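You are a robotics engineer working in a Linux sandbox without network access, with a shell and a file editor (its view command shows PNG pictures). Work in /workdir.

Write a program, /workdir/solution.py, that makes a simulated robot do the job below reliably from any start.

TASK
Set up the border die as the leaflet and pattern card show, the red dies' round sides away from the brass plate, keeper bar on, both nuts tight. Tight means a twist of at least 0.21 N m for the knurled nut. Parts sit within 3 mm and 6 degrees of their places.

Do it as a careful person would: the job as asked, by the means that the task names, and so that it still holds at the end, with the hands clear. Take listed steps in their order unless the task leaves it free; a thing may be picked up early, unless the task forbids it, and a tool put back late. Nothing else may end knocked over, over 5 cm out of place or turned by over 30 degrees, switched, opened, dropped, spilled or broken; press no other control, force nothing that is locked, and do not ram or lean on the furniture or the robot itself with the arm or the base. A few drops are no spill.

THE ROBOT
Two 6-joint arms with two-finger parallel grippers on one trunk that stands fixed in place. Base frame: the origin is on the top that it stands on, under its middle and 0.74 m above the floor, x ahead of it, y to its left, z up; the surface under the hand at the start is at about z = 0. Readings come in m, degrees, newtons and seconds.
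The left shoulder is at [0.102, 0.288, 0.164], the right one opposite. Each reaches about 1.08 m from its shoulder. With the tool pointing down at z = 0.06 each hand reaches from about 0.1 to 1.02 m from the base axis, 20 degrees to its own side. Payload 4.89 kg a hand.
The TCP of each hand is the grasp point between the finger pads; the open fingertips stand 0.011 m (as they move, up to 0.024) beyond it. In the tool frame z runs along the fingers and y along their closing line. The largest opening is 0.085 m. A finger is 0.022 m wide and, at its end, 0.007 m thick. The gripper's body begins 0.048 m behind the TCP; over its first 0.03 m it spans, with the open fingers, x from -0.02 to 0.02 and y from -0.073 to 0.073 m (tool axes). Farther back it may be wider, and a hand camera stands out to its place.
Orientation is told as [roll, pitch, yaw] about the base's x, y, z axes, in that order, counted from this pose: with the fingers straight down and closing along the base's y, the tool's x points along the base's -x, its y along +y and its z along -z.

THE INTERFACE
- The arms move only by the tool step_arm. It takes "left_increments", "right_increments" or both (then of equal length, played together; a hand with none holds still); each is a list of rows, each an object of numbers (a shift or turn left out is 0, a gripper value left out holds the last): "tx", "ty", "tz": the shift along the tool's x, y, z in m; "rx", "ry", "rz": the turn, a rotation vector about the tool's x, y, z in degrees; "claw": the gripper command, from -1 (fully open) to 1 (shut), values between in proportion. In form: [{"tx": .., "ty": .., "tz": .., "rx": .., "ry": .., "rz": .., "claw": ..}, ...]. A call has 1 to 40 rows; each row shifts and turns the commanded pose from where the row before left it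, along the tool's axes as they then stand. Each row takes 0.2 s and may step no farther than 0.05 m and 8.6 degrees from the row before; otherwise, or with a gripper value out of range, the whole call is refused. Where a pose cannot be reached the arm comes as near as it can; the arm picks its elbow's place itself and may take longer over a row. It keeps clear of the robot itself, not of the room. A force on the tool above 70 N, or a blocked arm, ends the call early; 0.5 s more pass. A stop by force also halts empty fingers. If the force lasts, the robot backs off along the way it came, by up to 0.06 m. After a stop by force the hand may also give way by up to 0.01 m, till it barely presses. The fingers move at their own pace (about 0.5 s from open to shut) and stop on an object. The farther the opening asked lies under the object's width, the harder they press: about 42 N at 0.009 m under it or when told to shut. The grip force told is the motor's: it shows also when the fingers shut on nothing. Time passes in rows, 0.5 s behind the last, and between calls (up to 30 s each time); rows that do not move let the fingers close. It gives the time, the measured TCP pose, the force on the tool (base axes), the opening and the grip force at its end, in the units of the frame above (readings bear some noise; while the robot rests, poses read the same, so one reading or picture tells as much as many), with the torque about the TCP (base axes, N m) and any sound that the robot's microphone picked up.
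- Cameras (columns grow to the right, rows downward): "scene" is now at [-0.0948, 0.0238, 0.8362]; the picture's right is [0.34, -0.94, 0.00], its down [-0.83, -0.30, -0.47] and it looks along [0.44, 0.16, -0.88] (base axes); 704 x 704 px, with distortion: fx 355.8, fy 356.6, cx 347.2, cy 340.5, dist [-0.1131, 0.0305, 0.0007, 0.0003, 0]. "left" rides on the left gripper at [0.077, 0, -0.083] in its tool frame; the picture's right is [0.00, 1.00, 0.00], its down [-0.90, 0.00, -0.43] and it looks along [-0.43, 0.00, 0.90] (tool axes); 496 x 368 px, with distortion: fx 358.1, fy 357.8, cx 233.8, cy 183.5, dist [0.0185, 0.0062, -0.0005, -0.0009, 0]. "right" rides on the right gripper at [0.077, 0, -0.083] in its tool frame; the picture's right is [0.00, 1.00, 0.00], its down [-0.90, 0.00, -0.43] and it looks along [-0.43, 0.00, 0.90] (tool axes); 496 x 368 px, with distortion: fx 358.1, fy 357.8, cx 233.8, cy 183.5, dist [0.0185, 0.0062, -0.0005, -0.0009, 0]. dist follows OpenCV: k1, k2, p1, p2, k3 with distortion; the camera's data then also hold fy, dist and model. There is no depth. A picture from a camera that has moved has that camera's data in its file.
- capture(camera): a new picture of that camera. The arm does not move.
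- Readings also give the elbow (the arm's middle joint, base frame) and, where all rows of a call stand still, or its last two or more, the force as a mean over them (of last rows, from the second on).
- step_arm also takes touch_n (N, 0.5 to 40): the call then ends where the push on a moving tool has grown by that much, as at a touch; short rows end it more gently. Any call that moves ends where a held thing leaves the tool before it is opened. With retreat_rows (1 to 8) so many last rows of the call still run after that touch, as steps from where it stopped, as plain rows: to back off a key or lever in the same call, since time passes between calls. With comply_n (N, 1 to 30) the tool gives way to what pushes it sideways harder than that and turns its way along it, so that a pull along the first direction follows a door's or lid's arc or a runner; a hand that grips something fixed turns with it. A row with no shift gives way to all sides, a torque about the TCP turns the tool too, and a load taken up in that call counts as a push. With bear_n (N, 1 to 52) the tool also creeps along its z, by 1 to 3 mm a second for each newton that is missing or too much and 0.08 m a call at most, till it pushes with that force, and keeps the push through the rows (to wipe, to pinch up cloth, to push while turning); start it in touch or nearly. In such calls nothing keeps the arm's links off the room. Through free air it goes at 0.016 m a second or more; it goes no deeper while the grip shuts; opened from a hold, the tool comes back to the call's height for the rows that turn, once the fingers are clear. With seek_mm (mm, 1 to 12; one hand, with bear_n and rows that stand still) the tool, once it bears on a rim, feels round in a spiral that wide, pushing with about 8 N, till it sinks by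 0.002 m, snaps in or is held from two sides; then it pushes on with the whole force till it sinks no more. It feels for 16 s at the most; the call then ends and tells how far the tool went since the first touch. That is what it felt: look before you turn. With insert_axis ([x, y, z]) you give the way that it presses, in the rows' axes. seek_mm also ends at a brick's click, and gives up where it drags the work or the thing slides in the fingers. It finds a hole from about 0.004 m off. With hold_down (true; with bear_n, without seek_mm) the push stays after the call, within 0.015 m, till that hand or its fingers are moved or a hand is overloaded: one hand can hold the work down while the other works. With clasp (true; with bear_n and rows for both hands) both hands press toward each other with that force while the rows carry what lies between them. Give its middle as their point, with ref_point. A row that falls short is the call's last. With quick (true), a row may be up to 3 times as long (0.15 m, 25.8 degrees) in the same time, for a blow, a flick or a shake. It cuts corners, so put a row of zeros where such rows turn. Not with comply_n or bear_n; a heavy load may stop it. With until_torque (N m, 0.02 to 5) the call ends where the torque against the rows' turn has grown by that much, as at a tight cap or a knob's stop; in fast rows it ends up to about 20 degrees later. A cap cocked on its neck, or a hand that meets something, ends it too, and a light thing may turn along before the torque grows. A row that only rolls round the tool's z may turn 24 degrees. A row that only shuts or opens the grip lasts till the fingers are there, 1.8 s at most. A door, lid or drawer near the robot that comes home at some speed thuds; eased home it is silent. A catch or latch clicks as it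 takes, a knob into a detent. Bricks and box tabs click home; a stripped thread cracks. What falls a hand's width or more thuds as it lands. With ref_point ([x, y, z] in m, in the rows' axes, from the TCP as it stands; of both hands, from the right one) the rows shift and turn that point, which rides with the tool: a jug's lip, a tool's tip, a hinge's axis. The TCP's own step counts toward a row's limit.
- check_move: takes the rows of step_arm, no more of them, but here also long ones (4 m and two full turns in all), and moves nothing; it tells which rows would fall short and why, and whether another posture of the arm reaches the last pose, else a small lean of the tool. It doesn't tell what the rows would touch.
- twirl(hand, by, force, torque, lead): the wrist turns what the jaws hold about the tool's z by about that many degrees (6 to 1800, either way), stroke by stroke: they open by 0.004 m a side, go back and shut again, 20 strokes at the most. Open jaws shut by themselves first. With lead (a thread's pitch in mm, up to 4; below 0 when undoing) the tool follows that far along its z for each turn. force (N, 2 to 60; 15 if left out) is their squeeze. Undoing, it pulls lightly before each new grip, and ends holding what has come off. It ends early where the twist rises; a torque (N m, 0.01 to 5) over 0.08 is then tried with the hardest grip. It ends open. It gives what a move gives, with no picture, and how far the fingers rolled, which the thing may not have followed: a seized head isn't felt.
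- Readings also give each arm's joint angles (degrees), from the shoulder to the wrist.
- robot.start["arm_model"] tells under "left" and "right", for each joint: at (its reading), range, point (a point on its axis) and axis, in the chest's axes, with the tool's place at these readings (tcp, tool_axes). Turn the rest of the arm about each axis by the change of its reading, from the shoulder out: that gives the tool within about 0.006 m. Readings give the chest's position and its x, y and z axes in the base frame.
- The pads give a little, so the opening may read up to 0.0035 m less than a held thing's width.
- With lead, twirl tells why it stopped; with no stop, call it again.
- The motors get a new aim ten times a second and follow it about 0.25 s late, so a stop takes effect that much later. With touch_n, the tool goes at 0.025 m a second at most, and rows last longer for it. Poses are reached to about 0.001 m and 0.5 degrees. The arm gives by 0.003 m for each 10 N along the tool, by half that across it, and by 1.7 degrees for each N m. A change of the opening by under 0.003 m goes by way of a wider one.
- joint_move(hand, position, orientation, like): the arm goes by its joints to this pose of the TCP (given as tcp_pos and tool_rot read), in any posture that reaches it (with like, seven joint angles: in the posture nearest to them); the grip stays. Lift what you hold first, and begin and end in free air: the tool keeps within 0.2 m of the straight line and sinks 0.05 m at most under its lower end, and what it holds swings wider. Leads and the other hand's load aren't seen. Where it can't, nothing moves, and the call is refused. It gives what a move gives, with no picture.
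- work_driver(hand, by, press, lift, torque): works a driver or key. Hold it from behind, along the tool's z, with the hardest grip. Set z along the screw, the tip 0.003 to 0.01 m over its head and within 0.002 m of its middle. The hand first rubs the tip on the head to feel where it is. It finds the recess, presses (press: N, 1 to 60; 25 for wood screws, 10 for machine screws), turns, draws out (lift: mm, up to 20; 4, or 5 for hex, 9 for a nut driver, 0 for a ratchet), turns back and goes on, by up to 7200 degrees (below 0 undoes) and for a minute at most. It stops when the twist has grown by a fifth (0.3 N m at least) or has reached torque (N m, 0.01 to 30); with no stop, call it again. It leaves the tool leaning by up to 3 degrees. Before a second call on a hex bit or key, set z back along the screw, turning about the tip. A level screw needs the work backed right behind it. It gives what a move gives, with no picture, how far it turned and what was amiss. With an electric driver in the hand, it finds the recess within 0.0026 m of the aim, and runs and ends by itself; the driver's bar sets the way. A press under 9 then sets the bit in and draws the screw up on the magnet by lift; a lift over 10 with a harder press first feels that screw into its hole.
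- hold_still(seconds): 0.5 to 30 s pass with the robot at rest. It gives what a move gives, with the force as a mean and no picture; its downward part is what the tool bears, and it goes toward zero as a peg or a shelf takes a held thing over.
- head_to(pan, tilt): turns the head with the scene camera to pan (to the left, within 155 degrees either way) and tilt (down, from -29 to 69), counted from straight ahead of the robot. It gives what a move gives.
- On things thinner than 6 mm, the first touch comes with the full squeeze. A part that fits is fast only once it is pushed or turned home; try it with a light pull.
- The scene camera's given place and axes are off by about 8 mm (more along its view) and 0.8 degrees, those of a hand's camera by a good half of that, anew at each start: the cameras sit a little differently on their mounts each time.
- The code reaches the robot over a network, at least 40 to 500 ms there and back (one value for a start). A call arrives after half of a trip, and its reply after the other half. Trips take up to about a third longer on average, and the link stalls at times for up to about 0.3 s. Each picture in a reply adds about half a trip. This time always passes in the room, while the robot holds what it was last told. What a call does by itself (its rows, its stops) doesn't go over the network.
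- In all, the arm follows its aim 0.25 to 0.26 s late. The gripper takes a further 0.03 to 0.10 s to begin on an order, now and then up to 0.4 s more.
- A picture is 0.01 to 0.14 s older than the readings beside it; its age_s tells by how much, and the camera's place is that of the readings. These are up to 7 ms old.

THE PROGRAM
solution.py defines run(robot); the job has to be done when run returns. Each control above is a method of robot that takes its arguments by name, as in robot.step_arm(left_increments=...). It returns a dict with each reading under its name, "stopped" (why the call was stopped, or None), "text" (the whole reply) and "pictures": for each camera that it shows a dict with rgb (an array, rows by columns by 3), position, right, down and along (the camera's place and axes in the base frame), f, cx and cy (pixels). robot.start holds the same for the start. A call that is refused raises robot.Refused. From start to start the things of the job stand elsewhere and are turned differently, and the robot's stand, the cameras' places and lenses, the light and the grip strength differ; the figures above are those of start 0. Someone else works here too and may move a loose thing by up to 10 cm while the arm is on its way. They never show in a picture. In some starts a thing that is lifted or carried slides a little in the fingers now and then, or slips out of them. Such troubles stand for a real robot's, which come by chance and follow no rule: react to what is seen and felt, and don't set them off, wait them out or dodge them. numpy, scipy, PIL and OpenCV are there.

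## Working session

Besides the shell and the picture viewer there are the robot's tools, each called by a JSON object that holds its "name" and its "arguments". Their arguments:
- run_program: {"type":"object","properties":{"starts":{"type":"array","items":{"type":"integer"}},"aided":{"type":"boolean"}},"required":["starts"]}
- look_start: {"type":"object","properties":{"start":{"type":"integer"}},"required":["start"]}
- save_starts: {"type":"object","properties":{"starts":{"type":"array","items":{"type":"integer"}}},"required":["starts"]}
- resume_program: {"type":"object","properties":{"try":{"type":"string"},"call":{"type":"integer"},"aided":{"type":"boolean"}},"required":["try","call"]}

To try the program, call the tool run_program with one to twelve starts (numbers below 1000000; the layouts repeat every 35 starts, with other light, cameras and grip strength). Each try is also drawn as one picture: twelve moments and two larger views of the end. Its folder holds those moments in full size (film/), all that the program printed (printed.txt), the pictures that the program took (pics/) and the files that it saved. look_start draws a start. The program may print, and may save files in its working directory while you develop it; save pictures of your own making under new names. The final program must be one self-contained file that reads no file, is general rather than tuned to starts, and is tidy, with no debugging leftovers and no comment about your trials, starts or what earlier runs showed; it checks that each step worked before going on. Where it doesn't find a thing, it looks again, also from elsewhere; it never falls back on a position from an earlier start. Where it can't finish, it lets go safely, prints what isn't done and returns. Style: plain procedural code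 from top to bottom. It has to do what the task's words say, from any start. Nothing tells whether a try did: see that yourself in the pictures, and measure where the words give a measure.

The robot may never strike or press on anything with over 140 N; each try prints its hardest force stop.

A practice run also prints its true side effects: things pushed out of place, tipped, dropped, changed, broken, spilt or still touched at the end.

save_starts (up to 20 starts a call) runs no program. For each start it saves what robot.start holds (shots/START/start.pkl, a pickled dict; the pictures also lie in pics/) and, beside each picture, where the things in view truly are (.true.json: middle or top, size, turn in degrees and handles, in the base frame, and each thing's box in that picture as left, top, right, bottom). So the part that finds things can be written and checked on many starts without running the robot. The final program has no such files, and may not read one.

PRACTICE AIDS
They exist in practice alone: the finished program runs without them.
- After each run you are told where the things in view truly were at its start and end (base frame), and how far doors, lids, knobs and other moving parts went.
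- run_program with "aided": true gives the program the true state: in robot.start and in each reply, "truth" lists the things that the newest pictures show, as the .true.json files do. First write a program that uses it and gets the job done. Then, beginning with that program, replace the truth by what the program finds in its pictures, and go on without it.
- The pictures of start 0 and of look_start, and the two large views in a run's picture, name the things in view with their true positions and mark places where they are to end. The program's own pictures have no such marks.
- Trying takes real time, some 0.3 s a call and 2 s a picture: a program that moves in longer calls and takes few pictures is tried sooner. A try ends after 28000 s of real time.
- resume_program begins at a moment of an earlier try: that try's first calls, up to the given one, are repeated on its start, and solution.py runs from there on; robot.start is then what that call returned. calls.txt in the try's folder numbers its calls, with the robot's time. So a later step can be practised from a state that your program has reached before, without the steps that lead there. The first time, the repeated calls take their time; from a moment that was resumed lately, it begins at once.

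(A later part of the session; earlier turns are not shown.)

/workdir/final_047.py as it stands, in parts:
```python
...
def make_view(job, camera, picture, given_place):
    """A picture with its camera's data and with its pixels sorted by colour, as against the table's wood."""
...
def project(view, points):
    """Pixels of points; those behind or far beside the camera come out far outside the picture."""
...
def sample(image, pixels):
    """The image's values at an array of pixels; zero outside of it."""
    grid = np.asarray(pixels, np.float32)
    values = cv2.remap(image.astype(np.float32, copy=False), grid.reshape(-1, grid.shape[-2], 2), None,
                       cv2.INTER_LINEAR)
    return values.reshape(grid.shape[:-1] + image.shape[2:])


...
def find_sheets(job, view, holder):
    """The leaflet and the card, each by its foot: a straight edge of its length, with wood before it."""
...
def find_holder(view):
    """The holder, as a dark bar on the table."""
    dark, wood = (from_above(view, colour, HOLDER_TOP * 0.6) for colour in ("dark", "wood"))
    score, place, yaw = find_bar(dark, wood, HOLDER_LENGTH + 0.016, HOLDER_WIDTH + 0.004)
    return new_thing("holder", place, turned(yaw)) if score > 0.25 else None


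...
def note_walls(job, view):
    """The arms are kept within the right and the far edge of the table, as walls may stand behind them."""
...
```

View /workdir/runs/047_start133/pics/011_scene.png

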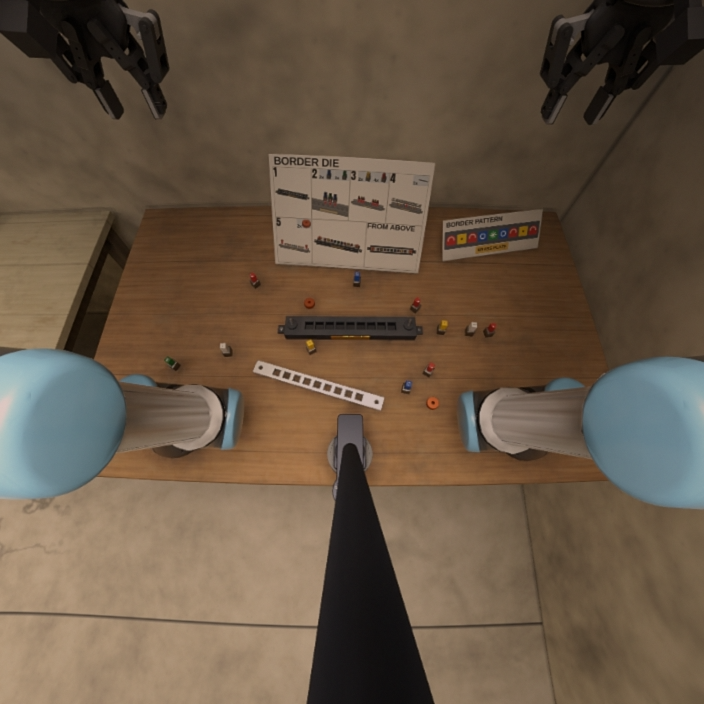

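```bash
cd /workdir && cat devlib.py | head -60; cat ed.py; cat resume.py; ls shots | wc -l; ls runs | wc -l; cat src/z_dev.py
```

```text
import pickle,glob
import solution as S
from solution import *
def loadv(f,mount=None,job=None):
    v=pickle.load(open(f,'rb')); job=job or SimpleNamespace(wood_colour={})
    job.mount={v['camera']:v['mount'].copy() if mount is None else mount}; job.holder=v['holder']; job.wall=v['wall']; job.sheets=v.get('sheets'); job.far=v.get('far',.8); job.keeper=None; job.things=[]; job.seated=v.get('seated',[]); job.dropped=v.get('dropped',set()); job.now=v['now']
    view=make_view(job,v['camera'],v['pic'],v['place']); view.clear=np.unpackbits(v['clear'])[:view.light.size].reshape(view.light.shape).astype(np.float32); view.truth=v['truth']; view.job=job; view.rgb=v['pic']['rgb']
    return view
KIND={'red':'red','blu':'blue','gre':'green','yel':'yellow','whi':'white','knu':'nut','kee':'keeper'}
def sub(f,*pairs):
    f='/workdir/src/'+f; s=open(f).read()
    for a,b in zip(pairs[::2],pairs[1::2]):
        assert s.count(a)==1,(f,s.count(a),a)
        s=s.replace(a,b)
    open(f,'w').write(s)
def fn(f,name,new):
    import re
    f='/workdir/src/'+f; s=open(f).read()
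    m=re.search(r'^def '+name+r'\(.*?(?=^\S(?<![ )\]])|\Z)',s[:],re.S|re.M) if False else None
    a=s.index('def '+name+'('); m=re.search(r'\n\n\n(?=\S)|\n*\Z',s[a:]); b=a+m.start()
    s=s[:a]+new.strip('\n')+s[b:] if new else s[:a]+s[a+m.end():]
    open(f,'w').write(s)
# resume.py RUN STEPNO [last step name]: builds a dev solution that goes on from that step; prints the call
import sys,pickle,base64,re,os
os.system('python /workdir/build.py >/dev/null')
b=open('/workdir/runs/%s/j%02d.pkl'%(sys.argv[1],int(sys.argv[2])),'rb').read()
s=open('/workdir/solution.py').read()
s=s.replace('RESUME = None','RESUME = %r'%base64.b64encode(b).decode())
if len(sys.argv)>3: s=s.replace('LAST_STEP = None','LAST_STEP = %r'%sys.argv[3])
open('/workdir/solution.py','w').write(s); print('call',pickle.loads(b)[0])
40
124


# ---- development only
import pickle, time as _time
DEV = SimpleNamespace(n=0, log=None)
np.set_printoptions(suppress=True, linewidth=250, legacy="1.25")


def dev_view(job, view, thing=0):
    if not hasattr(view, "n"):
        view.n = DEV.n
        pickle.dump(dict(pic=DEV.pic, camera=view.camera, place=view.given_place, mount=view.mount.copy(), truth=DEV.truth,
                         clear=np.packbits(view.clear > 0), holder=job.holder, seated=job.seated, dropped=job.dropped, wall=job.wall, sheets=job.sheets, far=job.far,
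                         now={k: v for k, v in job.now.items() if k != "pictures"}), open("v%03d.pkl" % view.n, "wb"))
    if thing != 0 or view.camera == "scene":
        im = cv2.resize(view.image[:, :, ::-1].astype(np.uint8), None, fx=2, fy=2, interpolation=cv2.INTER_CUBIC)
        dot = lambda P, c: [cv2.circle(im, tuple(int(x) for x in (u + .5) * 2), 1, c, -1) for u in project(view, P)]
        if thing:
            dot(visible_edges(view, thing)[0], (0, 255, 0))
        for t in job.things:
            dot(ring(t.place, .014), (255, 0, 255))
        if view.camera == "scene":
            y = MAP_CORNER[1] + CELL * np.arange(MAP_SHAPE[1])
            [dot(np.array([point_of(s, u * s.size[0], z * SHEET_LEAN, z) for u in np.linspace(-.5, .5, 40) for z in (0, s.size[2])]), (0, 0, 255)) for s in job.sheets]; dot(np.c_[y, job.wall + 0 * y, 0 * y], (255, 0, 0))
            for b in (job.holder, job.keeper):
                if b: dot(visible_edges(view, b)[0], (0, 255, 0))
        cs, _ = cv2.findContours((view.clear > 0).astype(np.uint8), cv2.RETR_LIST, cv2.CHAIN_APPROX_SIMPLE)
        cv2.drawContours(im, [c * 2 for c in cs], -1, (255, 255, 0), 1)
        cv2.imwrite("d%03d.jpg" % view.n, im)
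        if thing and DEV.truth:
            c = [t for t in DEV.truth if t["name"][:3] == {"nut": "knu"}.get(thing.kind, thing.kind[:3])]
            if c:
                t = min(c, key=lambda t: apart(t["centre"], thing.place))
                mid = point_of(thing, 0, 0, {"nut": .0065, "keeper": .005}.get(thing.kind, .025))
                print("   vs truth #%d" % view.n, ((mid - t["centre"]) * 1000).round(1), "yaw", round(wrap(yaw_of(thing) - t["yaw"], {"red": 360, "keeper": 180}.get(thing.kind, 90)), 1), "tilt", t["tilt"])


def dev_nuts(job, hand):
    if not DEV.truth: return ""
    r = job.robot.capture(camera=hand)
    return [(t["centre"][2], t["yaw"]) for t in r["truth"] if t["name"][:3] == "knu" and apart(t["centre"], job.now[hand + "_tcp_pos"]) < .03]


def dev_turn(job, hand):
    if not DEV.truth: return ""
    r = job.robot.capture(camera=hand)
    return [(t["centre"], t["tilt"]) for t in r["truth"] if t["name"][:3] == "knu" and apart(t["centre"], job.now[hand + "_tcp_pos"]) < .06]


def dev_hold(job, thing, axes):
    c = [t for t in DEV.truth or [] if t["name"][:3] == {"nut": "knu"}.get(thing.kind, thing.kind[:3])]
    if c:
        t = min(c, key=lambda t: np.linalg.norm(t["centre"] - thing.place))
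        mid = point_of(thing, 0, 0, {"nut": .0065, "keeper": .005}.get(thing.kind, .025))
        print("   true slide", (((t["centre"] - mid) @ axes) * 1000).round(1), "tilt", t["tilt"])


def _wrap(robot):
    w = SimpleNamespace(start=robot.start, Refused=robot.Refused)
    def make(name):
        def call(**kw):
            r = getattr(robot, name)(**kw); DEV.n += 1
            if name == "capture":
                DEV.pic = r["pictures"][kw["camera"]]; DEV.truth = r.get("truth")
            elif name == "check_move":
                if "fall short" in r["text"]: DEV.log.write("%d check %s\n" % (DEV.n, r["text"][:130].replace("\n", " ")))
            else:
                h = kw.get("hand") or ("left" if "left_increments" in kw else "right")
                DEV.log.write("%d %s %s t=%s %s %s F%s M%s w=%s g=%s %s %s | %s\n" % (DEV.n, name, h, r["time"], r[h + "_tcp_pos"], r[h + "_tool_rot"], r[h + "_ft_force"], r[h + "_moment"], r[h + "_grip_width"], r[h + "_finger_force"],
                              {k: (len(v) if isinstance(v, list) else v) for k, v in kw.items()}, r["stopped"], r["text"].split("head pan")[1][22:].strip()))
                if r["stopped"] and "touch_n" not in kw and "seek_mm" not in kw: print("  !! call", DEV.n, r["stopped"])
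            DEV.log.flush()
            return r
        return call
    for name in ("step_arm", "capture", "check_move", "twirl", "head_to", "hold_still", "joint_move"):
        setattr(w, name, make(name))
    return w


_run = run


def run(robot):
    DEV.log = open("log.txt", "w"); t = _time.process_time()
    import sys
    out, sys.stdout = sys.stdout, open("dev.txt", "w", buffering=1)
    try:
        _run(_wrap(robot))
    finally:
        sys.stdout.close(); sys.stdout = out
    print("calls", DEV.n, "cpu", round(_time.process_time() - t), [l[:90] for l in open("dev.txt") if l.startswith("Stopped")])


# deliberate drops, to practise the recovery
DROPS = {}  #DROPS
_carry = carry


def carry(job, grasp, targets):
    before = pose_of(job, grasp.hand)
    target = _carry(job, grasp, targets)
    if not hasattr(DEV, "rng"):
        DEV.rng = np.random.default_rng(int(abs(job.robot.start["left_tcp_pos"][0]) * 1e4) + DROPS.get("seed", 0)); DEV.drops = {}
    kind = grasp.thing.kind if grasp.thing.kind in ("nut", "keeper") else "die"
    chance, most = DROPS.get(kind, (0, 0))
    if target and target[0][2] > 0.005 and DEV.drops.get(kind, 0) < most and DEV.rng.random() < chance:
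        DEV.drops[kind] = DEV.drops.get(kind, 0) + 1
        pose = pose_of(job, grasp.hand)
        off = np.r_[DEV.rng.uniform(-1, 1, 2) * ([0.04, 0.03] if kind == "keeper" else [0.025, 0.04]), 0, DEV.rng.uniform(-1, 1) * (20 if kind == "keeper" else 40), 0]
        if kind == "keeper":
            off = (before - pose) * [1, 1, 0, 1, 0]
            off *= 0
            off[:4] += [DEV.rng.choice([-1, 1]) * DEV.rng.uniform(0, .03), DEV.rng.uniform(-.04, .04), 0, DEV.rng.uniform(-1, 1) * DEV.rng.choice([1, 5, 20])]
        if abs((pose + off)[3] - arm_shape(grasp.hand, pose + off).plane) > 165: off[3] *= -1
        drive(job, grasp.hand, [pose + off])
        set_opening(job, grasp.hand, 0.05); play(job, grasp.hand, [{}] * 5); set_opening(job, grasp.hand, 0)
        r = job.robot.capture(camera="scene")
        print("  DROP", kind, off.round(3), [(t["centre"], t["yaw"], t["tilt"]) for t in r.get("truth") or [] if t["name"][:3] == {"nut": "knu"}.get(grasp.thing.kind, grasp.thing.kind[:3]) and apart(t["centre"], pose) < .2])
        if kind == "keeper":
            job.failures = []; move(job, grasp.hand, pose)
        return None
    return target


# state dumps, to resume from the start of a step
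RESUME = None  #RESUME
_fit_part, _get_ready = fit_part, get_ready


def fit_part(job, name, *rest):
    if name in job.done:
        return
    if not RESUME:
        pickle.dump((DEV.n, {k: v for k, v in vars(job).items() if k not in ("robot", "now")}), open("j%02d.pkl" % len(job.done), "wb"))
    _fit_part(job, name, *rest)
    if RESUME and name == LAST_STEP:
        raise RuntimeError("enough")


LAST_STEP = None  #LAST


def get_ready(job):
    if not RESUME:
        return _get_ready(job)
    import base64
    vars(job).update(pickle.loads(base64.b64decode(RESUME))[1])
```

```bash
cd /workdir && cat > u1.py <<'EOF'
import sys, json, importlib.util, numpy as np, cv2
from types import SimpleNamespace
def load(f):
    spec = importlib.util.spec_from_file_location("s", f); m = importlib.util.module_from_spec(spec); spec.loader.exec_module(m); return m
def pic(path):
    d = json.load(open(path + ".json")); d["rgb"] = cv2.imread(path + ".png")[..., ::-1].copy(); return d
def newjob(S):
    return SimpleNamespace(wood_colour={}, mount={c: np.zeros(6) for c in ("left","right","scene")}, wall=-.56, far=.8, dropped=set())
if __name__ == "__main__":
    S = load(sys.argv[1])
    for n in ("004","011","018","025","032"):
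        p = pic(f"runs/047_start133/pics/{n}_scene"); job = newjob(S)
        v = S.make_view(job, "scene", p, p["position"])
        S.note_walls(job, v); r = S.find_holder(v)
        print(n, np.round(job.wood_colour["scene"],2), job.wall, job.far, r and r.place, r and bool(S.find_sheets(job, v, r)))
        if n == "011":
            cv2.imwrite("/tmp/m.png", np.hstack([p["rgb"][..., ::-1], np.dstack([v.masks["wood"]*255, v.masks["dark"]*255, v.masks["white"]*255]).astype(np.uint8)]))
            L = np.log(v.image+4)
            for name,(x,y) in dict(wood=(200,280), wood2=(540,350), floor=(150,560), wall=(350,80), paper=(400,170), holder=(295,328), keeper=(272,371)).items():
                l = L[y-1:y+2,x-1:x+2].mean((0,1)); print(name, round(l[0]-l[1],2), round(l[2]-l[1],2), round(l[1],2))
EOF
python u1.py final_047.py
```

```text
004 [ 0.2  -0.28  4.39] -1.02 0.8 None None
011 [ 0.2  -0.28  4.36] -1.02 0.8 None None
wood 0.36 -0.46 4.26
wood2 0.4 -0.5 3.99
floor 0.16 -0.2 4.94
wall 0.17 -0.24 4.5
paper 0.15 -0.15 4.84
holder 0.1 -0.07 3.76
keeper 0.12 -0.1 4.99
018 [ 0.2  -0.28  4.36] -1.02 0.8 None None
025 [ 0.2  -0.29  4.36] -0.8280000000000001 0.8 None None
032 [ 0.2  -0.27  4.39] -1.02 0.8 None None
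```

```bash
cd /workdir && cat > solution.py <<'EOF'
import numpy as np
def run(robot):
    r = robot.start
    print({k: v for k, v in r.items() if k.startswith(("left_t", "right_t", "left_g", "right_g"))})
    hand = min(("left", "right"), key=lambda h: r[h + "_tcp_pos"][2])
    def show(r, tag):
        c = robot.capture(camera=hand)
        print(tag, r["time"], r[hand + "_tcp_pos"], r[hand + "_tool_rot"], r[hand + "_grip_width"], r["stopped"], r.get("fingers rolled"),
              [(t["centre"], t["yaw"]) for t in c.get("truth") or [] if t["name"][:3] == "knu"], "|", r["text"].split("head pan")[1][22:].strip()[:200])
    show(r, "start")
    for i in range(6):
        r = robot.twirl(hand=hand, by=720, force=25, lead=1.25, torque=0.2)
        show(r, "twirl")
        if r["stopped"] and i >= 2:
            r = robot.twirl(hand=hand, by=-180, force=25, lead=-1.25)
            show(r, "back")
EOF
sed -n 440,470p runs/047_start128/calls.txt | tr '\n' ';'; sed -n 290,460p src/g_job.py
```

```text
440 567.4 s capture;441 568.2 s check_move;442 569.2 s step_arm;443 572.5 s step_arm;444 573.3 s step_arm;445 574.1 s step_arm;446 574.9 s step_arm;447 576.3 s step_arm;448 577.1 s step_arm;449 578.1 s step_arm;450 579.1 s step_arm;451 580.1 s step_arm;452 580.2 s check_move;453 583.0 s step_arm;454 583.1 s capture;455 584.0 s step_arm;456 586.1 s step_arm;457 586.9 s step_arm;458 587.7 s step_arm;459 588.5 s step_arm;460 591.0 s step_arm;461 596.5 s step_arm;462 597.5 s step_arm;463 598.8 s step_arm;464 599.6 s step_arm;465 600.4 s step_arm;466 642.2 s twirl;467 692.2 s twirl;468 742.0 s twirl;469 764.1 s twirl;470 786.0 s twirl;def approach_astray(job, thing, seat):
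    """Looks at a fallen part from two places above it and brings a hand over it; gives the grasp.

    If it lies on or against the holder so that the fingers can't take it, they draw it clear instead.
    """
    missed_before = failures(job, thing) // 2 % 2
    job.failures.append((thing.kind, thing.place))
    hand = min(HANDS, key=lambda each: abs(apart(thing.place, BASE[each]) - 0.42))
    use_hand(job, hand)
    outward, views, blobs = bearing(thing.place[:2] - BASE[hand]), [], []
    for side in (-1, 1):
        point = thing.place + 0.035 * side * heading(outward + 90) + HEAD_MIDDLE * UP
        view = look_at(job, hand, point, 0.22, [(outward + turn, 25) for turn in (0, 40, -40, 80, -80)])
        near = view and [blob for blob in loose_blobs(job, view, thing.kind) if apart(blob.place, thing.place) < 0.04]
        if not near:
            forget(job, thing, 0.001 if view and thing.astray else -1)
            return None
        views.append(view)
        blobs.append(min(near, key=lambda blob: apart(blob.place, thing.place)))
    found = measure_astray(views, blobs)
    if not found:
        return None
    forget(job, thing, 0.001)
    forget(job, found, 0.025)
    job.things.append(found)
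    at_holder = over_bar(job.holder, found.place, HOLDER_LENGTH + 0.06, HOLDER_WIDTH + 0.06)
    grasp = not (at_holder and missed_before) and plan_grasp(job, found, seat)
    if at_holder and not grasp:
        draw_clear(job, hand, found, job.holder.axes[:, 1])
    return grasp if grasp and drive(job, grasp.hand, grasp.route, rest=2, opening=grasp.opening) else None


def approach_fallen_keeper(job, thing, seat):
    """Looks at the fallen keeper bar from two sides and brings a hand over it; gives the grasp.

    If the fingers can't take it as it lies, they draw it clear instead.
    """
    hand = min(HANDS, key=lambda each: abs(apart(thing.place, BASE[each]) - 0.42) + 0.1 * job.parked[each])
    use_hand(job, hand)
    across = wrap(yaw_of(thing) + 90, 180)
    views = [look_at(job, hand, thing.place * [1, 1, 0] + HOLDER_TOP * UP, 0.35,
                     [(across + turn, tilt) for tilt in tilts for turn in (0, 20, -20, 40, -40)])
             for tilts in ((5, -5), (35, 28))]
    found = all(views) and measure_fallen_keeper(job, views)
    [dev_view(job, view, found or None) for view in views if view]  #D
    if not found:
        return approach(job, thing, seat)
    job.keeper = found
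    grasp = found.quality > 0.4 and plan_grasp(job, found, seat)
    if grasp and drive(job, grasp.hand, grasp.route, rest=2, opening=grasp.opening):
        return grasp
    job.failures.append((found.kind, found.place))
    draw_clear(job, hand, found, heading(yaw_of(found) + 90))
    return None


def draw_clear(job, hand, thing, across):
    """Presses the shut fingers on top of a thing and draws it to the more open side, along this line across it."""
    use_hand(job, hand)
    cylinders, points, top = obstacles(job, hand, thing), gripper_points(0), top_of(thing)
    way = max((across, -across), key=lambda each: sum(
        min(room_at(job, cylinders, np.array([top * [1, 1, 0] + far * each])), 0.015) for far in (0.02, 0.04, 0.06)))
    poses = [pad_pose(top + 0.005 * way, bearing(way) + turn, 0) for turn in range(0, 360, 30)]
    poses.sort(key=lambda pose: -min(room_for(job, hand, pose, points, cylinders), 0.005))
    if travel(job, hand, [raised(pose, 0.07) for pose in poses], 0):
        touch_down(job, hand)
        print("  draw", pose_of(job, hand).round(3), way.round(2))  #D
        move(job, hand, pose_of(job, hand) + np.r_[0.035 * way, 0, 0], step=0.003, bear_n=12)
        print("  drew", pose_of(job, hand).round(3), job.now[hand + "_ft_force"], job.now["stopped"])  #D
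        move(job, hand, raised(pose_of(job, hand), 0.12))
        forget(job, thing, 0.001)
        look_round(job, hand)


def look_round(job, hand):
    """Opens the fingers wide and notes what lies below them."""
    set_opening(job, hand, 0.085)
    view = look(job, hand)
    note_parts(job, view)
    dev_view(job, view, None)  #D


def holds(job, hand):
    return job.now[hand + "_grip_width"] > 0.006 and job.now[hand + "_finger_force"] > 5


def let_go(job, grasp):
    """Opens the fingers just enough and draws them back along themselves."""
    set_opening(job, grasp.hand, grasp.opening)
    move(job, grasp.hand, hover_over(grasp.thing, pose_of(job, grasp.hand)), rest=2)


def take(job, grasp):
    """Goes down to the thing, closes on it and lifts it; notes how it sits in the hand.

    Close to the robot the arm may stay a little short. After several vain tries that has to do.
    """
    hand, thing = grasp.hand, grasp.thing
    set_opening(job, hand, grasp.opening)
    if (settle(job, hand, backed(grasp.pose, 0.03 if thing.kind in PATTERN else 0.018))
            and move(job, hand, grasp.pose, step=0.005, touch_n=8)):
        settle(job, hand, grasp.pose)
    pose = pose_of(job, hand)
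    short = np.linalg.norm((pose - grasp.pose)[:3])
    if short < 0.004 or short < 0.016 and failures(job, thing) > 3 and not job.now["stopped"]:
        width = set_opening(job, hand, 0)
        grasp.offset = (thing.place - pose[:3]) @ tool_axes(*pose[3:]) * [1, 0, 1]
        grasp.turn = round((grasp.pose[3] - yaw_of(thing)) / 90) * 90
        grasp.direct &= abs(width - {"keeper": KEEPER_WIDTH, "nut": NUT_WIDTH}.get(thing.kind, HEAD_WIDTH)) < 0.003
        print("  took", job.now[hand + "_grip_width"], job.now[hand + "_finger_force"], grasp.offset.round(4), job.now[hand + "_ft_force"])  #D
    if not holds(job, grasp.hand):
        job.failures.append((thing.kind, head_of(thing)))
        job.bad_views.append(grasp.hover)
        return False
    forget(job, new_thing(thing.kind, head_of(thing)), 0.025)
    job.keeper = None if thing.kind == "keeper" else job.keeper
    return (move(job, hand, raised(pose, 0.01), step=0.01) and move(job, hand, raised(backed(pose, BACK_OFF), 0.003))
            and holds(job, grasp.hand))


# ---------------------------------------------------------------- putting down

def pose_to_put(grasp, place, yaw):
    """The hand's pose at which the held thing stands upright at a place."""
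    return np.r_[place - tool_axes(yaw, grasp.upright) @ grasp.offset, yaw, grasp.upright]


def load_points(job, grasp):
    """Points on the gripper and on the underside of what it holds, in the tool frame."""
    length, width = (KEEPER_LENGTH, KEEPER_WIDTH) if grasp.thing.kind == "keeper" else (0.026, 0.026)
    under = np.array([(x, y, 0) for x in np.linspace(-length / 2, length / 2, int(length / 0.02) + 1)
                      for y in (-width / 2, width / 2)])
    gripper = gripper_points(job.now[grasp.hand + "_grip_width"])
    return np.vstack([gripper, grasp.offset + under @ tool_axes(0, grasp.upright)])


def carry(job, grasp, targets):
    """Carries the thing over the first of the targets (place, hand's yaw) that is in reach; gives that target."""
    points, cylinders = load_points(job, grasp), obstacles(job, grasp.hand)
    for place, yaw in targets:
        pose = pose_to_put(grasp, place, yaw)
        over = raised(pose, max(CARRY_HEIGHT - pose[2], STUD_TOP + 0.016 - place[2]))
        route = (room_for(job, grasp.hand, over, points, cylinders) > 0.002
                 and find_route(job, grasp.hand, over, points, cylinders, [pose]))
        if route:
            return (place, yaw) if drive(job, grasp.hand, route, rest=2) and holds(job, grasp.hand) else None
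    return None


def check_hold(job, grasp):
    """Looks how the thing sits between the fingers now, and notes it if it has slid, or the keeper bar has swung."""
    view, pose = look(job, grasp.hand), pose_of(job, grasp.hand)
    axes, kind = tool_axes(*pose[3:]), grasp.thing.kind
    pinch = pose[:3] + axes @ [0, 0, min(grasp.offset[2], FINGERTIP) - 0.008]

    def swung(lean):
        place = pinch + tool_axes(pose[3], pose[4] + lean) @ (grasp.offset + (pose[:3] - pinch) @ axes)
        return new_thing(kind, place, turned(pose[3], pose[4] - grasp.upright + lean) @ turned(-grasp.turn))

    leans, play_x = (range(-24, 25), 0.006) if kind == "keeper" else ([0], 0.0016)
    shifts = shift_grid(play_x * axes[:, 0], 0.009 * axes[:, 2], 0.0008) + 0.007 * axes[:, 2]
    still, slid = (refine([view], guess, (0.0005, 0.0003, 0.002, 0, 0.03 * (kind == "keeper"), 0.01), axes)
                   for guess in (swung(0), best_match(view, [swung(lean) for lean in leans], shifts)))
    found = slid if slid.support > 1.25 * still.support else still
    offset = (found.place - pose[:3]) @ axes * [1, 0, 1]
    upright = pose[4] - lean_of(found, pose[3])
    print("  hold", ((offset - grasp.offset) * 1000).round(1), round(upright - grasp.upright, 1), "q", round(still.quality, 2), round(slid.quality, 2), still.support, slid.support, job.now[grasp.hand + "_grip_width"])  #D
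    dev_view(job, view, found)  #D
    dev_hold(job, swung(0), axes)  #D
    if found.quality > 0.4 and abs(upright - grasp.upright) > 2:
        print("  slid and swung", ((offset - grasp.offset) * 1000).round(1), round(upright - grasp.upright, 1))  #D
```

{"name": "resume_program", "arguments": {"try": "047_start128", "call": 465, "aided": true}}

```text
start 128: the program ran to its end; ended at 862 s after 19 calls; force stops 0; side effects: none; picture: runs/048_start128/film.png
truly, at the start (base frame, m): red scale die middle [0.131, 0.102, 0.025], turned 178.0 degrees; yellow dot die middle [0.409, 0.009, 0.025], turned 43.0 degrees; red scale die middle [0.453, -0.358, 0.025], turned -54.0 degrees; blue ring die middle [0.367, 0.166, 0.025], turned -106.0 degrees; green star die middle [0.332, 0.318, 0.025], turned -155.0 degrees; blue ring die middle [0.312, -0.418, 0.025], turned -61.0 degrees; red scale die middle [0.385, -0.371, 0.025], turned 166.0 degrees; yellow dot die middle [0.309, 0.256, 0.025], turned -180.0 degrees; keeper bar middle [0.162, -0.111, 0.005], turned -59.0 degrees; knurled nut middle [0.498, 0.065, 0.007], turned 35.0 degrees; knurled nut middle [0.422, -0.163, 0.007], turned -119.0 degrees; die leaflet middle [0.647, 0.01, 0.133], turned -91.0 degrees; pattern card middle [0.633, -0.459, 0.05], turned -109.0 degrees; white line die middle [0.32, -0.37, 0.025], turned -96.0 degrees
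truly, at the end (base frame, m): red scale die middle [0.325, 0.004, 0.035], turned -90.0 degrees; yellow dot die middle [0.325, 0.031, 0.035], turned -180.0 degrees; red scale die middle [0.325, 0.058, 0.035], turned -90.0 degrees; blue ring die middle [0.325, -0.023, 0.035], turned -90.0 degrees; green star die middle [0.325, -0.05, 0.035], turned -90.0 degrees; blue ring die middle [0.325, -0.077, 0.035], turned 0.0 degrees; red scale die middle [0.325, -0.104, 0.035], turned -90.0 degrees; yellow dot die middle [0.325, -0.131, 0.035], turned -180.0 degrees; red scale die middle [0.325, -0.158, 0.035], turned -90.0 degrees; keeper bar middle [0.325, -0.05, 0.039], turned -90.0 degrees; knurled nut middle [0.498, 0.065, 0.007], turned 35.0 degrees; knurled nut middle [0.325, 0.102, 0.051], turned 50.0 degrees; white line die middle [0.255, 0.27, 0.025], turned 7.0 degrees; die leaflet middle [0.647, 0.01, 0.133], turned -91.0 degrees
{'left_tcp_pos': [0.3126, 0.2644, 0.6207], 'left_tool_rot': [0.1, -0.3, -5.2], 'left_grip_width': 0.0502, 'right_tcp_pos': [0.325, 0.102, 0.0778], 'right_tool_rot': [-0.1, 0.2, 109.9], 'right_grip_width': 0.038}
start 600.4 [0.325, 0.102, 0.0778] [-0.1, 0.2, 109.9] 0.038 None None [([0.498, 0.065, 0.007], 35.0), ([0.325, 0.102, 0.058], -112.0)] | 
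twirl 642.0 [0.3249, 0.1021, 0.0754] [0.2, -0.4, -70.3] 0.0453 None 720.0 [([0.498, 0.065, 0.007], 35.0), ([0.325, 0.102, 0.056], -112.0)] | ngers rolled: 720.0
strokes: 5
twirl 691.8 [0.3254, 0.102, 0.0722] [-0.6, -0.3, -70.1] 0.0453 None 720.0 [([0.498, 0.065, 0.007], 35.0), ([0.325, 0.102, 0.053], -111.0)] | ngers rolled: 720.0
strokes: 5
twirl 741.9 [0.3252, 0.1024, 0.0694] [-1.1, 0.4, -70.3] 0.0453 None 720.0 [([0.498, 0.065, 0.007], 35.0), ([0.325, 0.102, 0.051], -110.0)] | ngers rolled: 720.0
strokes: 5
twirl 763.6 [0.3252, 0.1028, 0.0697] [0.9, 0.3, 82.5] 0.0453 the twist at the wrist rose to the torque asked for 18.0 [([0.498, 0.065, 0.007], 35.0), ([0.325, 0.102, 0.051], -120.0)] | ngers rolled: 18.0
strokes: 2
stopped: the twist at the wrist rose to the torque asked for
back 792.9 [0.3253, 0.103, 0.0715] [0.8, 0.4, 82.3] 0.042 None -180.0 [([0.498, 0.065, 0.007], 35.0), ([0.325, 0.102, 0.051], 60.0)] | ngers rolled: -180.0
strokes: 4
twirl 809.4 [0.3247, 0.1024, 0.0707] [-0.5, 0.5, -53.1] 0.042 the twist at the wrist rose to the torque asked for 149.0 [([0.498, 0.065, 0.007], 35.0), ([0.325, 0.102, 0.051], -121.0)] | ngers rolled: 149.0
strokes: 3
stopped: the twist at the wrist rose to the torque asked for
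back 827.2 [0.3255, 0.1021, 0.0714] [0.7, -0.2, 125.8] 0.042 None -180.0 [([0.498, 0.065, 0.007], 35.0), ([0.325, 0.102, 0.051], 58.0)] | ngers rolled: -180.0
strokes: 3
twirl 844.0 [0.3256, 0.1021, 0.0709] [0.0, 0.5, -17.2] 0.0424 the twist at the wrist rose to the torque asked for 174.0 [([0.498, 0.065, 0.007], 35.0), ([0.325, 0.102, 0.051], -129.0)] | ngers rolled: 174.0
strokes: 3
stopped: the twist at the wrist rose to the torque asked for
back 862.1 [0.3248, 0.1023, 0.0716] [0.2, -0.5, 162.8] 0.0421 None -180.0 [([0.498, 0.065, 0.007], 35.0), ([0.325, 0.102, 0.051], 50.0)] | ngers rolled: -180.0
strokes: 3
```

```bash
cd /workdir && cat > solution.py <<'EOF'
import numpy as np
def run(robot):
    r = robot.start
    hand = "right"
    def show(r, tag):
        print(tag, r["time"], r[hand + "_tcp_pos"], r[hand + "_tool_rot"], r[hand + "_grip_width"], r[hand + "_ft_force"], r["stopped"], r.get("fingers rolled"))
    show(r, "start")
    for i in range(3):
        r = robot.twirl(hand=hand, by=-180, force=25, lead=-1.25)
        show(r, "back")
        r = robot.twirl(hand=hand, by=720, force=25, lead=1.25, torque=0.2)
        show(r, "twirl")
    c = robot.capture(camera=hand)
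    print([(t["centre"], t["yaw"]) for t in c.get("truth") or [] if t["name"][:3] == "knu"])
EOF
cp final_044.py solution_safe.py; grep -n "def pose_of" -A22 src/f_move.py
```

```text
80:def pose_of(job, hand):
81-    """The hand's pose at the last reading."""
82-    _, tilt, yaw = job.now[hand + "_tool_rot"]
83-    return unwound(hand, np.r_[job.now[hand + "_tcp_pos"], yaw, tilt])
84-
85-
86-def unwound(hand, pose):
87-    """The pose with its yaw counted the way that the wrist can turn."""
88-    plane = arm_shape(hand, pose).plane
89-    return np.r_[pose[:3], plane + wrap(pose[3] - plane), pose[4]]
90-
91-
92-def raised(pose, by):
93-    return pose + [0, 0, by, 0, 0]
94-
95-
96-def backed(pose, by):
97-    """The pose drawn back along the fingers."""
98-    return np.r_[pose[:3] - by * tool_axes(*pose[3:])[:, 2], pose[3:]]
99-
100-
101-def poses_along(corners, step=0.04, turn=8.0):
102-    """Poses on the straight ways from corner to corner, at most a step and a turn apart."""
```

{"name": "resume_program", "arguments": {"try": "047_start128", "call": 469, "aided": true}}

```text
start 128: the program ran to its end; ended at 865 s after 7 calls; force stops 0; side effects: none; picture: runs/049_start128/film.png
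truly, at the start (base frame, m): red scale die middle [0.131, 0.102, 0.025], turned 178.0 degrees; yellow dot die middle [0.409, 0.009, 0.025], turned 43.0 degrees; red scale die middle [0.453, -0.358, 0.025], turned -54.0 degrees; blue ring die middle [0.367, 0.166, 0.025], turned -106.0 degrees; green star die middle [0.332, 0.318, 0.025], turned -155.0 degrees; blue ring die middle [0.312, -0.418, 0.025], turned -61.0 degrees; red scale die middle [0.385, -0.371, 0.025], turned 166.0 degrees; yellow dot die middle [0.309, 0.256, 0.025], turned -180.0 degrees; keeper bar middle [0.162, -0.111, 0.005], turned -59.0 degrees; knurled nut middle [0.498, 0.065, 0.007], turned 35.0 degrees; knurled nut middle [0.422, -0.163, 0.007], turned -119.0 degrees; die leaflet middle [0.647, 0.01, 0.133], turned -91.0 degrees; pattern card middle [0.633, -0.459, 0.05], turned -109.0 degrees; white line die middle [0.32, -0.37, 0.025], turned -96.0 degrees
truly, at the end (base frame, m): red scale die middle [0.325, 0.004, 0.035], turned -90.0 degrees; yellow dot die middle [0.325, 0.031, 0.035], turned -180.0 degrees; red scale die middle [0.325, 0.058, 0.035], turned -90.0 degrees; blue ring die middle [0.325, -0.023, 0.035], turned -90.0 degrees; green star die middle [0.325, -0.05, 0.035], turned -90.0 degrees; blue ring die middle [0.325, -0.077, 0.035], turned 0.0 degrees; red scale die middle [0.325, -0.104, 0.035], turned -90.0 degrees; yellow dot die middle [0.325, -0.131, 0.035], turned -180.0 degrees; red scale die middle [0.325, -0.158, 0.035], turned -90.0 degrees; keeper bar middle [0.325, -0.05, 0.039], turned -90.0 degrees; knurled nut middle [0.498, 0.065, 0.007], turned 35.0 degrees; knurled nut middle [0.325, 0.102, 0.051], turned -120.0 degrees; white line die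 middle [0.255, 0.27, 0.025], turned 7.0 degrees; die leaflet middle [0.647, 0.01, 0.133], turned -91.0 degrees
start 764.1 [0.3251, 0.1021, 0.0743] [0.4, 0.2, 82.2] 0.0451 [0.3, -0.1, 0.0] the twist at the wrist rose to the torque asked for 18.0
back 786.0 [0.3252, 0.1027, 0.0747] [0.5, 0.3, 82.1] 0.0421 [-1.0, 0.4, -0.1] None -180.0
twirl 803.4 [0.3249, 0.1024, 0.0743] [-0.4, 0.5, -52.9] 0.0421 [0.2, -0.8, -0.2] the twist at the wrist rose to the torque asked for 148.0
back 821.1 [0.3254, 0.1017, 0.0748] [0.4, -0.5, 126.2] 0.0421 [-0.6, 0.4, 0.2] None -180.0
twirl 837.8 [0.3253, 0.1021, 0.0742] [0.1, 0.5, -12.3] 0.0421 [0.3, -0.6, -0.4] the twist at the wrist rose to the torque asked for 166.0
back 848.9 [0.3251, 0.1021, 0.075] [0.0, -0.6, 167.8] 0.0421 [-0.2, -0.7, 0.0] None -180.0
twirl 864.4 [0.3252, 0.1021, 0.0741] [0.6, 0.3, 48.8] 0.0423 [-0.1, 0.6, 0.0] the twist at the wrist rose to the torque asked for 156.0
[([0.498, 0.065, 0.007], 35.0), ([0.325, 0.102, 0.051], -120.0)]
```

```bash
cd /workdir && cp final_047.py solution.py
```

```text
(no output)
```

```bash
cd /workdir && grep -h "  twirl" runs/0[2-4]*/dev.txt | grep -v " None " | awk '{print $2}' | sort -n | uniq -c | awk '{printf "%s:%s ", $2, $1}'; echo; echo "no stop, low:"; grep "  twirl" runs/0[2-4]*/dev.txt | grep " None " | awk '$3 < -1' | cut -c1-150 | tail -8; echo "stop, high:"; grep "  twirl" runs/*/dev.txt | grep -v " None " | awk '$3 > 2.5' | cut -c1-200 | tail; grep -n '"nut"' -B1 -A6 src/b_models.py | head -50; sed -n 100,215p src/f_move.py
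```

```text
-1.7:1 -1.2:1 -0.9:3 -0.8:3 -0.7:3 -0.6:6 -0.4:4 -0.3:1 -0.2:1 -0.1:3 -0.0:1 0.0:2 0.1:2 0.2:1 0.3:2 0.4:2 0.5:3 0.6:1 0.7:2 0.9:2 1.0:2 1.1:3 1.2:5 1.3:1 1.4:2 1.5:2 1.7:1 1.8:1 1.9:1 2.0:2 2.1:2 2.2:4 2.4:1 2.6:2 2.8:2 9.9:3 10.0:3 10.4:1 10.7:1 11.5:2 11.6:1 11.7:2 11.9:1 13.9:1 
no stop, low:
runs/021_start34/dev.txt:  twirl -1.2 None 720.0 [-1.1, -0.5, -1.3] [(0.051, -24.0)]
runs/024_start15/dev.txt:  twirl -1.6 None 720.0 [-0.2, 0.7, -95.5] [(0.051, -118.0)]
runs/028_start63/dev.txt:  twirl -1.4 None 720.0 [-0.4, 0.4, -96.2] 
runs/035_start100/dev.txt:  twirl -1.1 None 720.0 [0.7, 0.6, -82.6] 
stop, high:
runs/035_start68/dev.txt:  twirl 2.8 the twist at the wrist rose to the torque asked for 11.0 [0.8, -1.1, -23.3] 
runs/035_start72/dev.txt:  twirl 2.8 the twist at the wrist rose to the torque asked for 11.0 [0.2, -1.3, -9.7] 
runs/037_start78/dev.txt:  twirl 2.6 the twist at the wrist rose to the torque asked for 11.0 [1.1, 0.2, 15.1] [(0.051, 37.0)]
runs/037_start84/dev.txt:  twirl 11.9 the grip shut on nothing 210.0 [1.5, -1.5, -30.2] [(0.051, -143.0)]
runs/037_start84/dev.txt:  twirl 11.7 the twist at the wrist rose to the torque asked for 195.0 [1.8, -1.0, -46.3] [(0.051, -142.0)]
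runs/037_start84/dev.txt:  twirl 11.6 the twist at the wrist rose to the torque asked for 165.0 [1.2, -1.1, -58.5] [(0.051, -138.0)]
runs/037_start84/dev.txt:  twirl 11.5 the twist at the wrist rose to the torque asked for 171.0 [1.4, -0.8, -76.6] [(0.051, -140.0)]
runs/037_start84/dev.txt:  twirl 11.5 the twist at the wrist rose to the torque asked for 185.0 [0.7, -0.6, -94.1] [(0.051, -140.0)]
runs/037_start84/dev.txt:  twirl 11.7 the twist at the wrist rose to the torque asked for 2.0 [-0.6, 0.6, 70.8] [(0.051, -140.0)]
runs/037_start84/dev.txt:  twirl 13.9 the grip shut on nothing 31.0 [-1.4, 0.8, 73.3] [(0.051, -140.0)]

def poses_along(corners, step=0.04, turn=8.0):
    """Poses on the straight ways from corner to corner, at most a step and a turn apart."""
    poses = []
    for start, end in zip(corners, corners[1:]):
        count = int(max(np.linalg.norm((end - start)[:3]) / step, np.linalg.norm((end - start)[3:]) / turn)) + 1
        poses += [start + (end - start) * (i + 1) / count for i in range(count)]
    return poses


def rows_through(job, hand, poses):
    """The rows of increments that take a hand from where it is through these poses."""
    roll, tilt, yaw = job.now[hand + "_tool_rot"]
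    place, axes, rows = np.array(job.now[hand + "_tcp_pos"]), tool_axes(yaw, tilt, roll), []
    for pose in poses:
        next_axes = tool_axes(*pose[3:])
        row = np.r_[(pose[:3] - place) @ axes, Rotation.from_matrix(axes.T @ next_axes).as_rotvec(degrees=True)]
        rows.append(dict(zip(("tx", "ty", "tz", "rx", "ry", "rz"), row.tolist())))
        place, axes = pose[:3], next_axes
    return rows


def play(job, hand, rows, **options):
    """Runs rows on one arm; tells whether they ran to their end."""
    job.now = job.robot.step_arm(**{hand + "_increments": rows}, **options)
    return job.now["stopped"] is None


def claw_for(opening):
    return float(np.clip(1 - 2 * opening / 0.085, -1, 1))


def set_opening(job, hand, opening):
    play(job, hand, [{"claw": claw_for(opening)}])
    return job.now[hand + "_grip_width"]


def drive(job, hand, corners, step=0.04, rest=0, opening=None, **options):
    """Moves through the corners; tells whether the hand got to the last one."""
    rows = rows_through(job, hand, poses_along([pose_of(job, hand)] + list(corners), step)) + [{}] * rest
    if opening is not None:
        rows[0]["claw"] = claw_for(opening)
    for first in range(0, len(rows), 40):
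        if not play(job, hand, rows[first:first + 40], **options):
            return False
    return np.linalg.norm((pose_of(job, hand) - corners[-1])[:3]) < 0.02


def move(job, hand, pose, **options):
    """A straight move that turns the hand the short way."""
    yaw = pose_of(job, hand)[3]
    return drive(job, hand, [np.r_[pose[:3], yaw + wrap(pose[3] - yaw), pose[4]]], **options)


def settle(job, hand, pose):
    """Moves gently to a pose and corrects what is left of the error; gives up at a touch."""
    for _ in range(4):
        if not move(job, hand, pose, step=0.01, touch_n=10):
            return False
        error = pose_of(job, hand) - pose
        if apart(error, [0, 0]) < 0.0004 and abs(error[2]) < 0.001 and abs(wrap(error[3])) < 0.3:
            break
    return True


def rows_short(job, hand, corners):
    """How many rows of this way remain from the first one that the arm can't do; zero if it can do all."""
    rows = rows_through(job, hand, poses_along([pose_of(job, hand)] + list(corners), 0.4, 90))
    short = re.search(r"fall short\D*(\d*)", job.robot.check_move(**{hand + "_increments": rows})["text"])
    return max(1, len(rows) + 1 - int(short[1] or 1)) if short else 0


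def in_the_open(job, pose):
    """The pose, shifted away from the pole, the arms' bases and the leaflet to where the hand can turn."""
    place = pose[:2] - [max(0, 0.14 - from_sheets(job, pose[:3] * [1, 1, 0])) * (pose[2] < 0.3), 0]
    for middle, distance in ((POLE, 0.2), (BASE["left"], 0.32), (BASE["right"], 0.32)):
        place = middle + (place - middle) * max(1, distance / apart(place, middle))
    return np.r_[place, pose[2:]]


def routes(job, hand, start, end):
    """Ways from one pose to another: straight, by the open, or round the arm's base; low ones first."""
    azimuth = (bearing(start[:2] - BASE[hand]) + bearing(end[:2] - BASE[hand])) / 2
    for height in (CARRY_HEIGHT, 0.22, 0.36):
        up, down = (raised(pose, max(0, height - pose[2])) for pose in (start, end))
        out, back = in_the_open(job, up), in_the_open(job, down)
        yield [up, down, end]
        yield [up, out, back, down, end]
        for hub in (BASE[hand] + 0.36 * heading(azimuth)[:2], [0.3, 0.25 * BASE[hand][1]]):
            yield [up, out, np.r_[hub, (out + back)[2:] / 2], back, down, end]
            yield [up, out, np.r_[hub, out[2:]], np.r_[hub, back[2:]], back, down, end]


def find_route(job, hand, end, points, cylinders, onward=()):
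    """The corners of a free way to a pose from which the onward poses are in reach too, or None."""
    start, end = pose_of(job, hand), unwound(hand, end)
    onward = [np.r_[pose[:3], end[3] + wrap(pose[3] - end[3]), pose[4]] for pose in onward]
    needed = min(0.008, room_for(job, hand, start, points, cylinders) - 0.002,
                 room_for(job, hand, end, points, cylinders) - 0.002)
    refusals = 0
    for route in routes(job, hand, start, end):
        corners = [b for a, b in zip([start] + route, route) if abs(b - a).max() > 0.002] or [end]
        way = poses_along([start] + corners, 0.03, 15)
        if all(room_for(job, hand, pose, points, cylinders) > needed for pose in way):
            short, refusals = rows_short(job, hand, corners + onward), refusals + 1
            if not short:
                return corners
            if short <= len(onward) or refusals == 7:
                break
    return None


def travel(job, hand, poses, opening):
    """Takes an empty hand to the first of these poses that it can get to."""
    points, cylinders = gripper_points(opening), obstacles(job, hand)
    for pose in poses:
```

```bash
cd /workdir && cat > u2.py <<'EOF'
import glob, sys, numpy as np, cv2
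from u1 import *
S = load("final_047.py")
grid = np.array([(x, y, 0) for x in np.arange(0.0, 0.56, 0.008) for y in np.arange(-0.5, 0.5, 0.008)])
def new_est(v, p):
    level = np.log(v.image + 4)
    ch = np.dstack([level[..., 0] - level[..., 1], level[..., 2] - level[..., 1], level[..., 1]])
    s = S.sample(ch, S.project(v, grid)); r, b, l = s.T
    brown = (r - b > 0.35) & (r - b < 1.3) & (r > 0.02) & (r < 0.55)
    return np.median(s[brown], axis=0) if brown.sum() else np.zeros(3), brown.sum(), (l > 0).sum()
seen = {}
for d in sorted(glob.glob("runs/*")):
    n = d.split("start")[-1]
    sc = sorted(glob.glob(d + "/pics/*_scene.png"))
    if len(sc) >= 3 and sc[1].endswith("004_scene.png"): seen[n] = d
rows = []
for n, d in sorted(seen.items(), key=lambda x: int(x[0])):
    out = []
    for cam, k in (("scene", 2), ("left", 1), ("right", 1)):
        f = sorted(glob.glob(d + f"/pics/*_{cam}.png"))
        if len(f) <= k: continue
        p = pic(f[k][:-4]); job = newjob(S); v = S.make_view(job, cam, p, p["position"])
        e, nb, nv = new_est(v, p); o = np.array(job.wood_colour[cam])
        rows.append((int(n), cam, *e, *(o - e), nb, nv))
for cam in ("scene", "left", "right"):
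    R = [r for r in rows if r[1] == cam]; A = np.array([r[2:] for r in R])
    print(cam, len(R), "min", A.min(0).round(2), "max", A.max(0).round(2), "r-b", (A[:,0]-A[:,1]).min().round(2), (A[:,0]-A[:,1]).max().round(2), "mean diff", A[:,3:6].mean(0).round(3))
    for r in R:
        if abs(r[5]) > .03 or abs(r[6]) > .04: print("  ", r[0], np.round(r[2:], 2))
EOF
python u2.py
```

```text
scene 82 min [ 1.200e-01 -4.300e-01  4.360e+00 -1.500e-01 -3.000e-02 -1.800e-01
  4.344e+03  8.750e+03] max [ 3.600e-01 -2.300e-01  5.010e+00  2.000e-02  1.500e-01  7.000e-02
  6.943e+03  8.750e+03] r-b 0.4 0.79 mean diff [-0.    -0.003 -0.025]
   133 [ 3.600e-01 -4.300e-01  4.360e+00 -1.500e-01  1.500e-01  0.000e+00
  6.943e+03  8.750e+03]
left 81 min [ 1.400e-01 -3.900e-01  4.450e+00 -1.000e-02 -4.000e-02 -8.000e-02
  5.430e+02  1.868e+03] max [ 2.800e-01 -2.200e-01  5.150e+00  2.000e-02  1.000e-02  1.000e-01
  2.098e+03  3.399e+03] r-b 0.39 0.65 mean diff [ 0.003 -0.005  0.005]
right 81 min [ 1.30e-01 -4.00e-01  4.48e+00 -1.00e-02 -3.00e-02 -1.50e-01  5.13e+02
  1.85e+03] max [ 3.400e-01 -2.200e-01  5.130e+00  2.000e-02  1.000e-02  1.000e-01
  2.075e+03  3.383e+03] r-b 0.39 0.7 mean diff [ 0.003 -0.005  0.003]
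```

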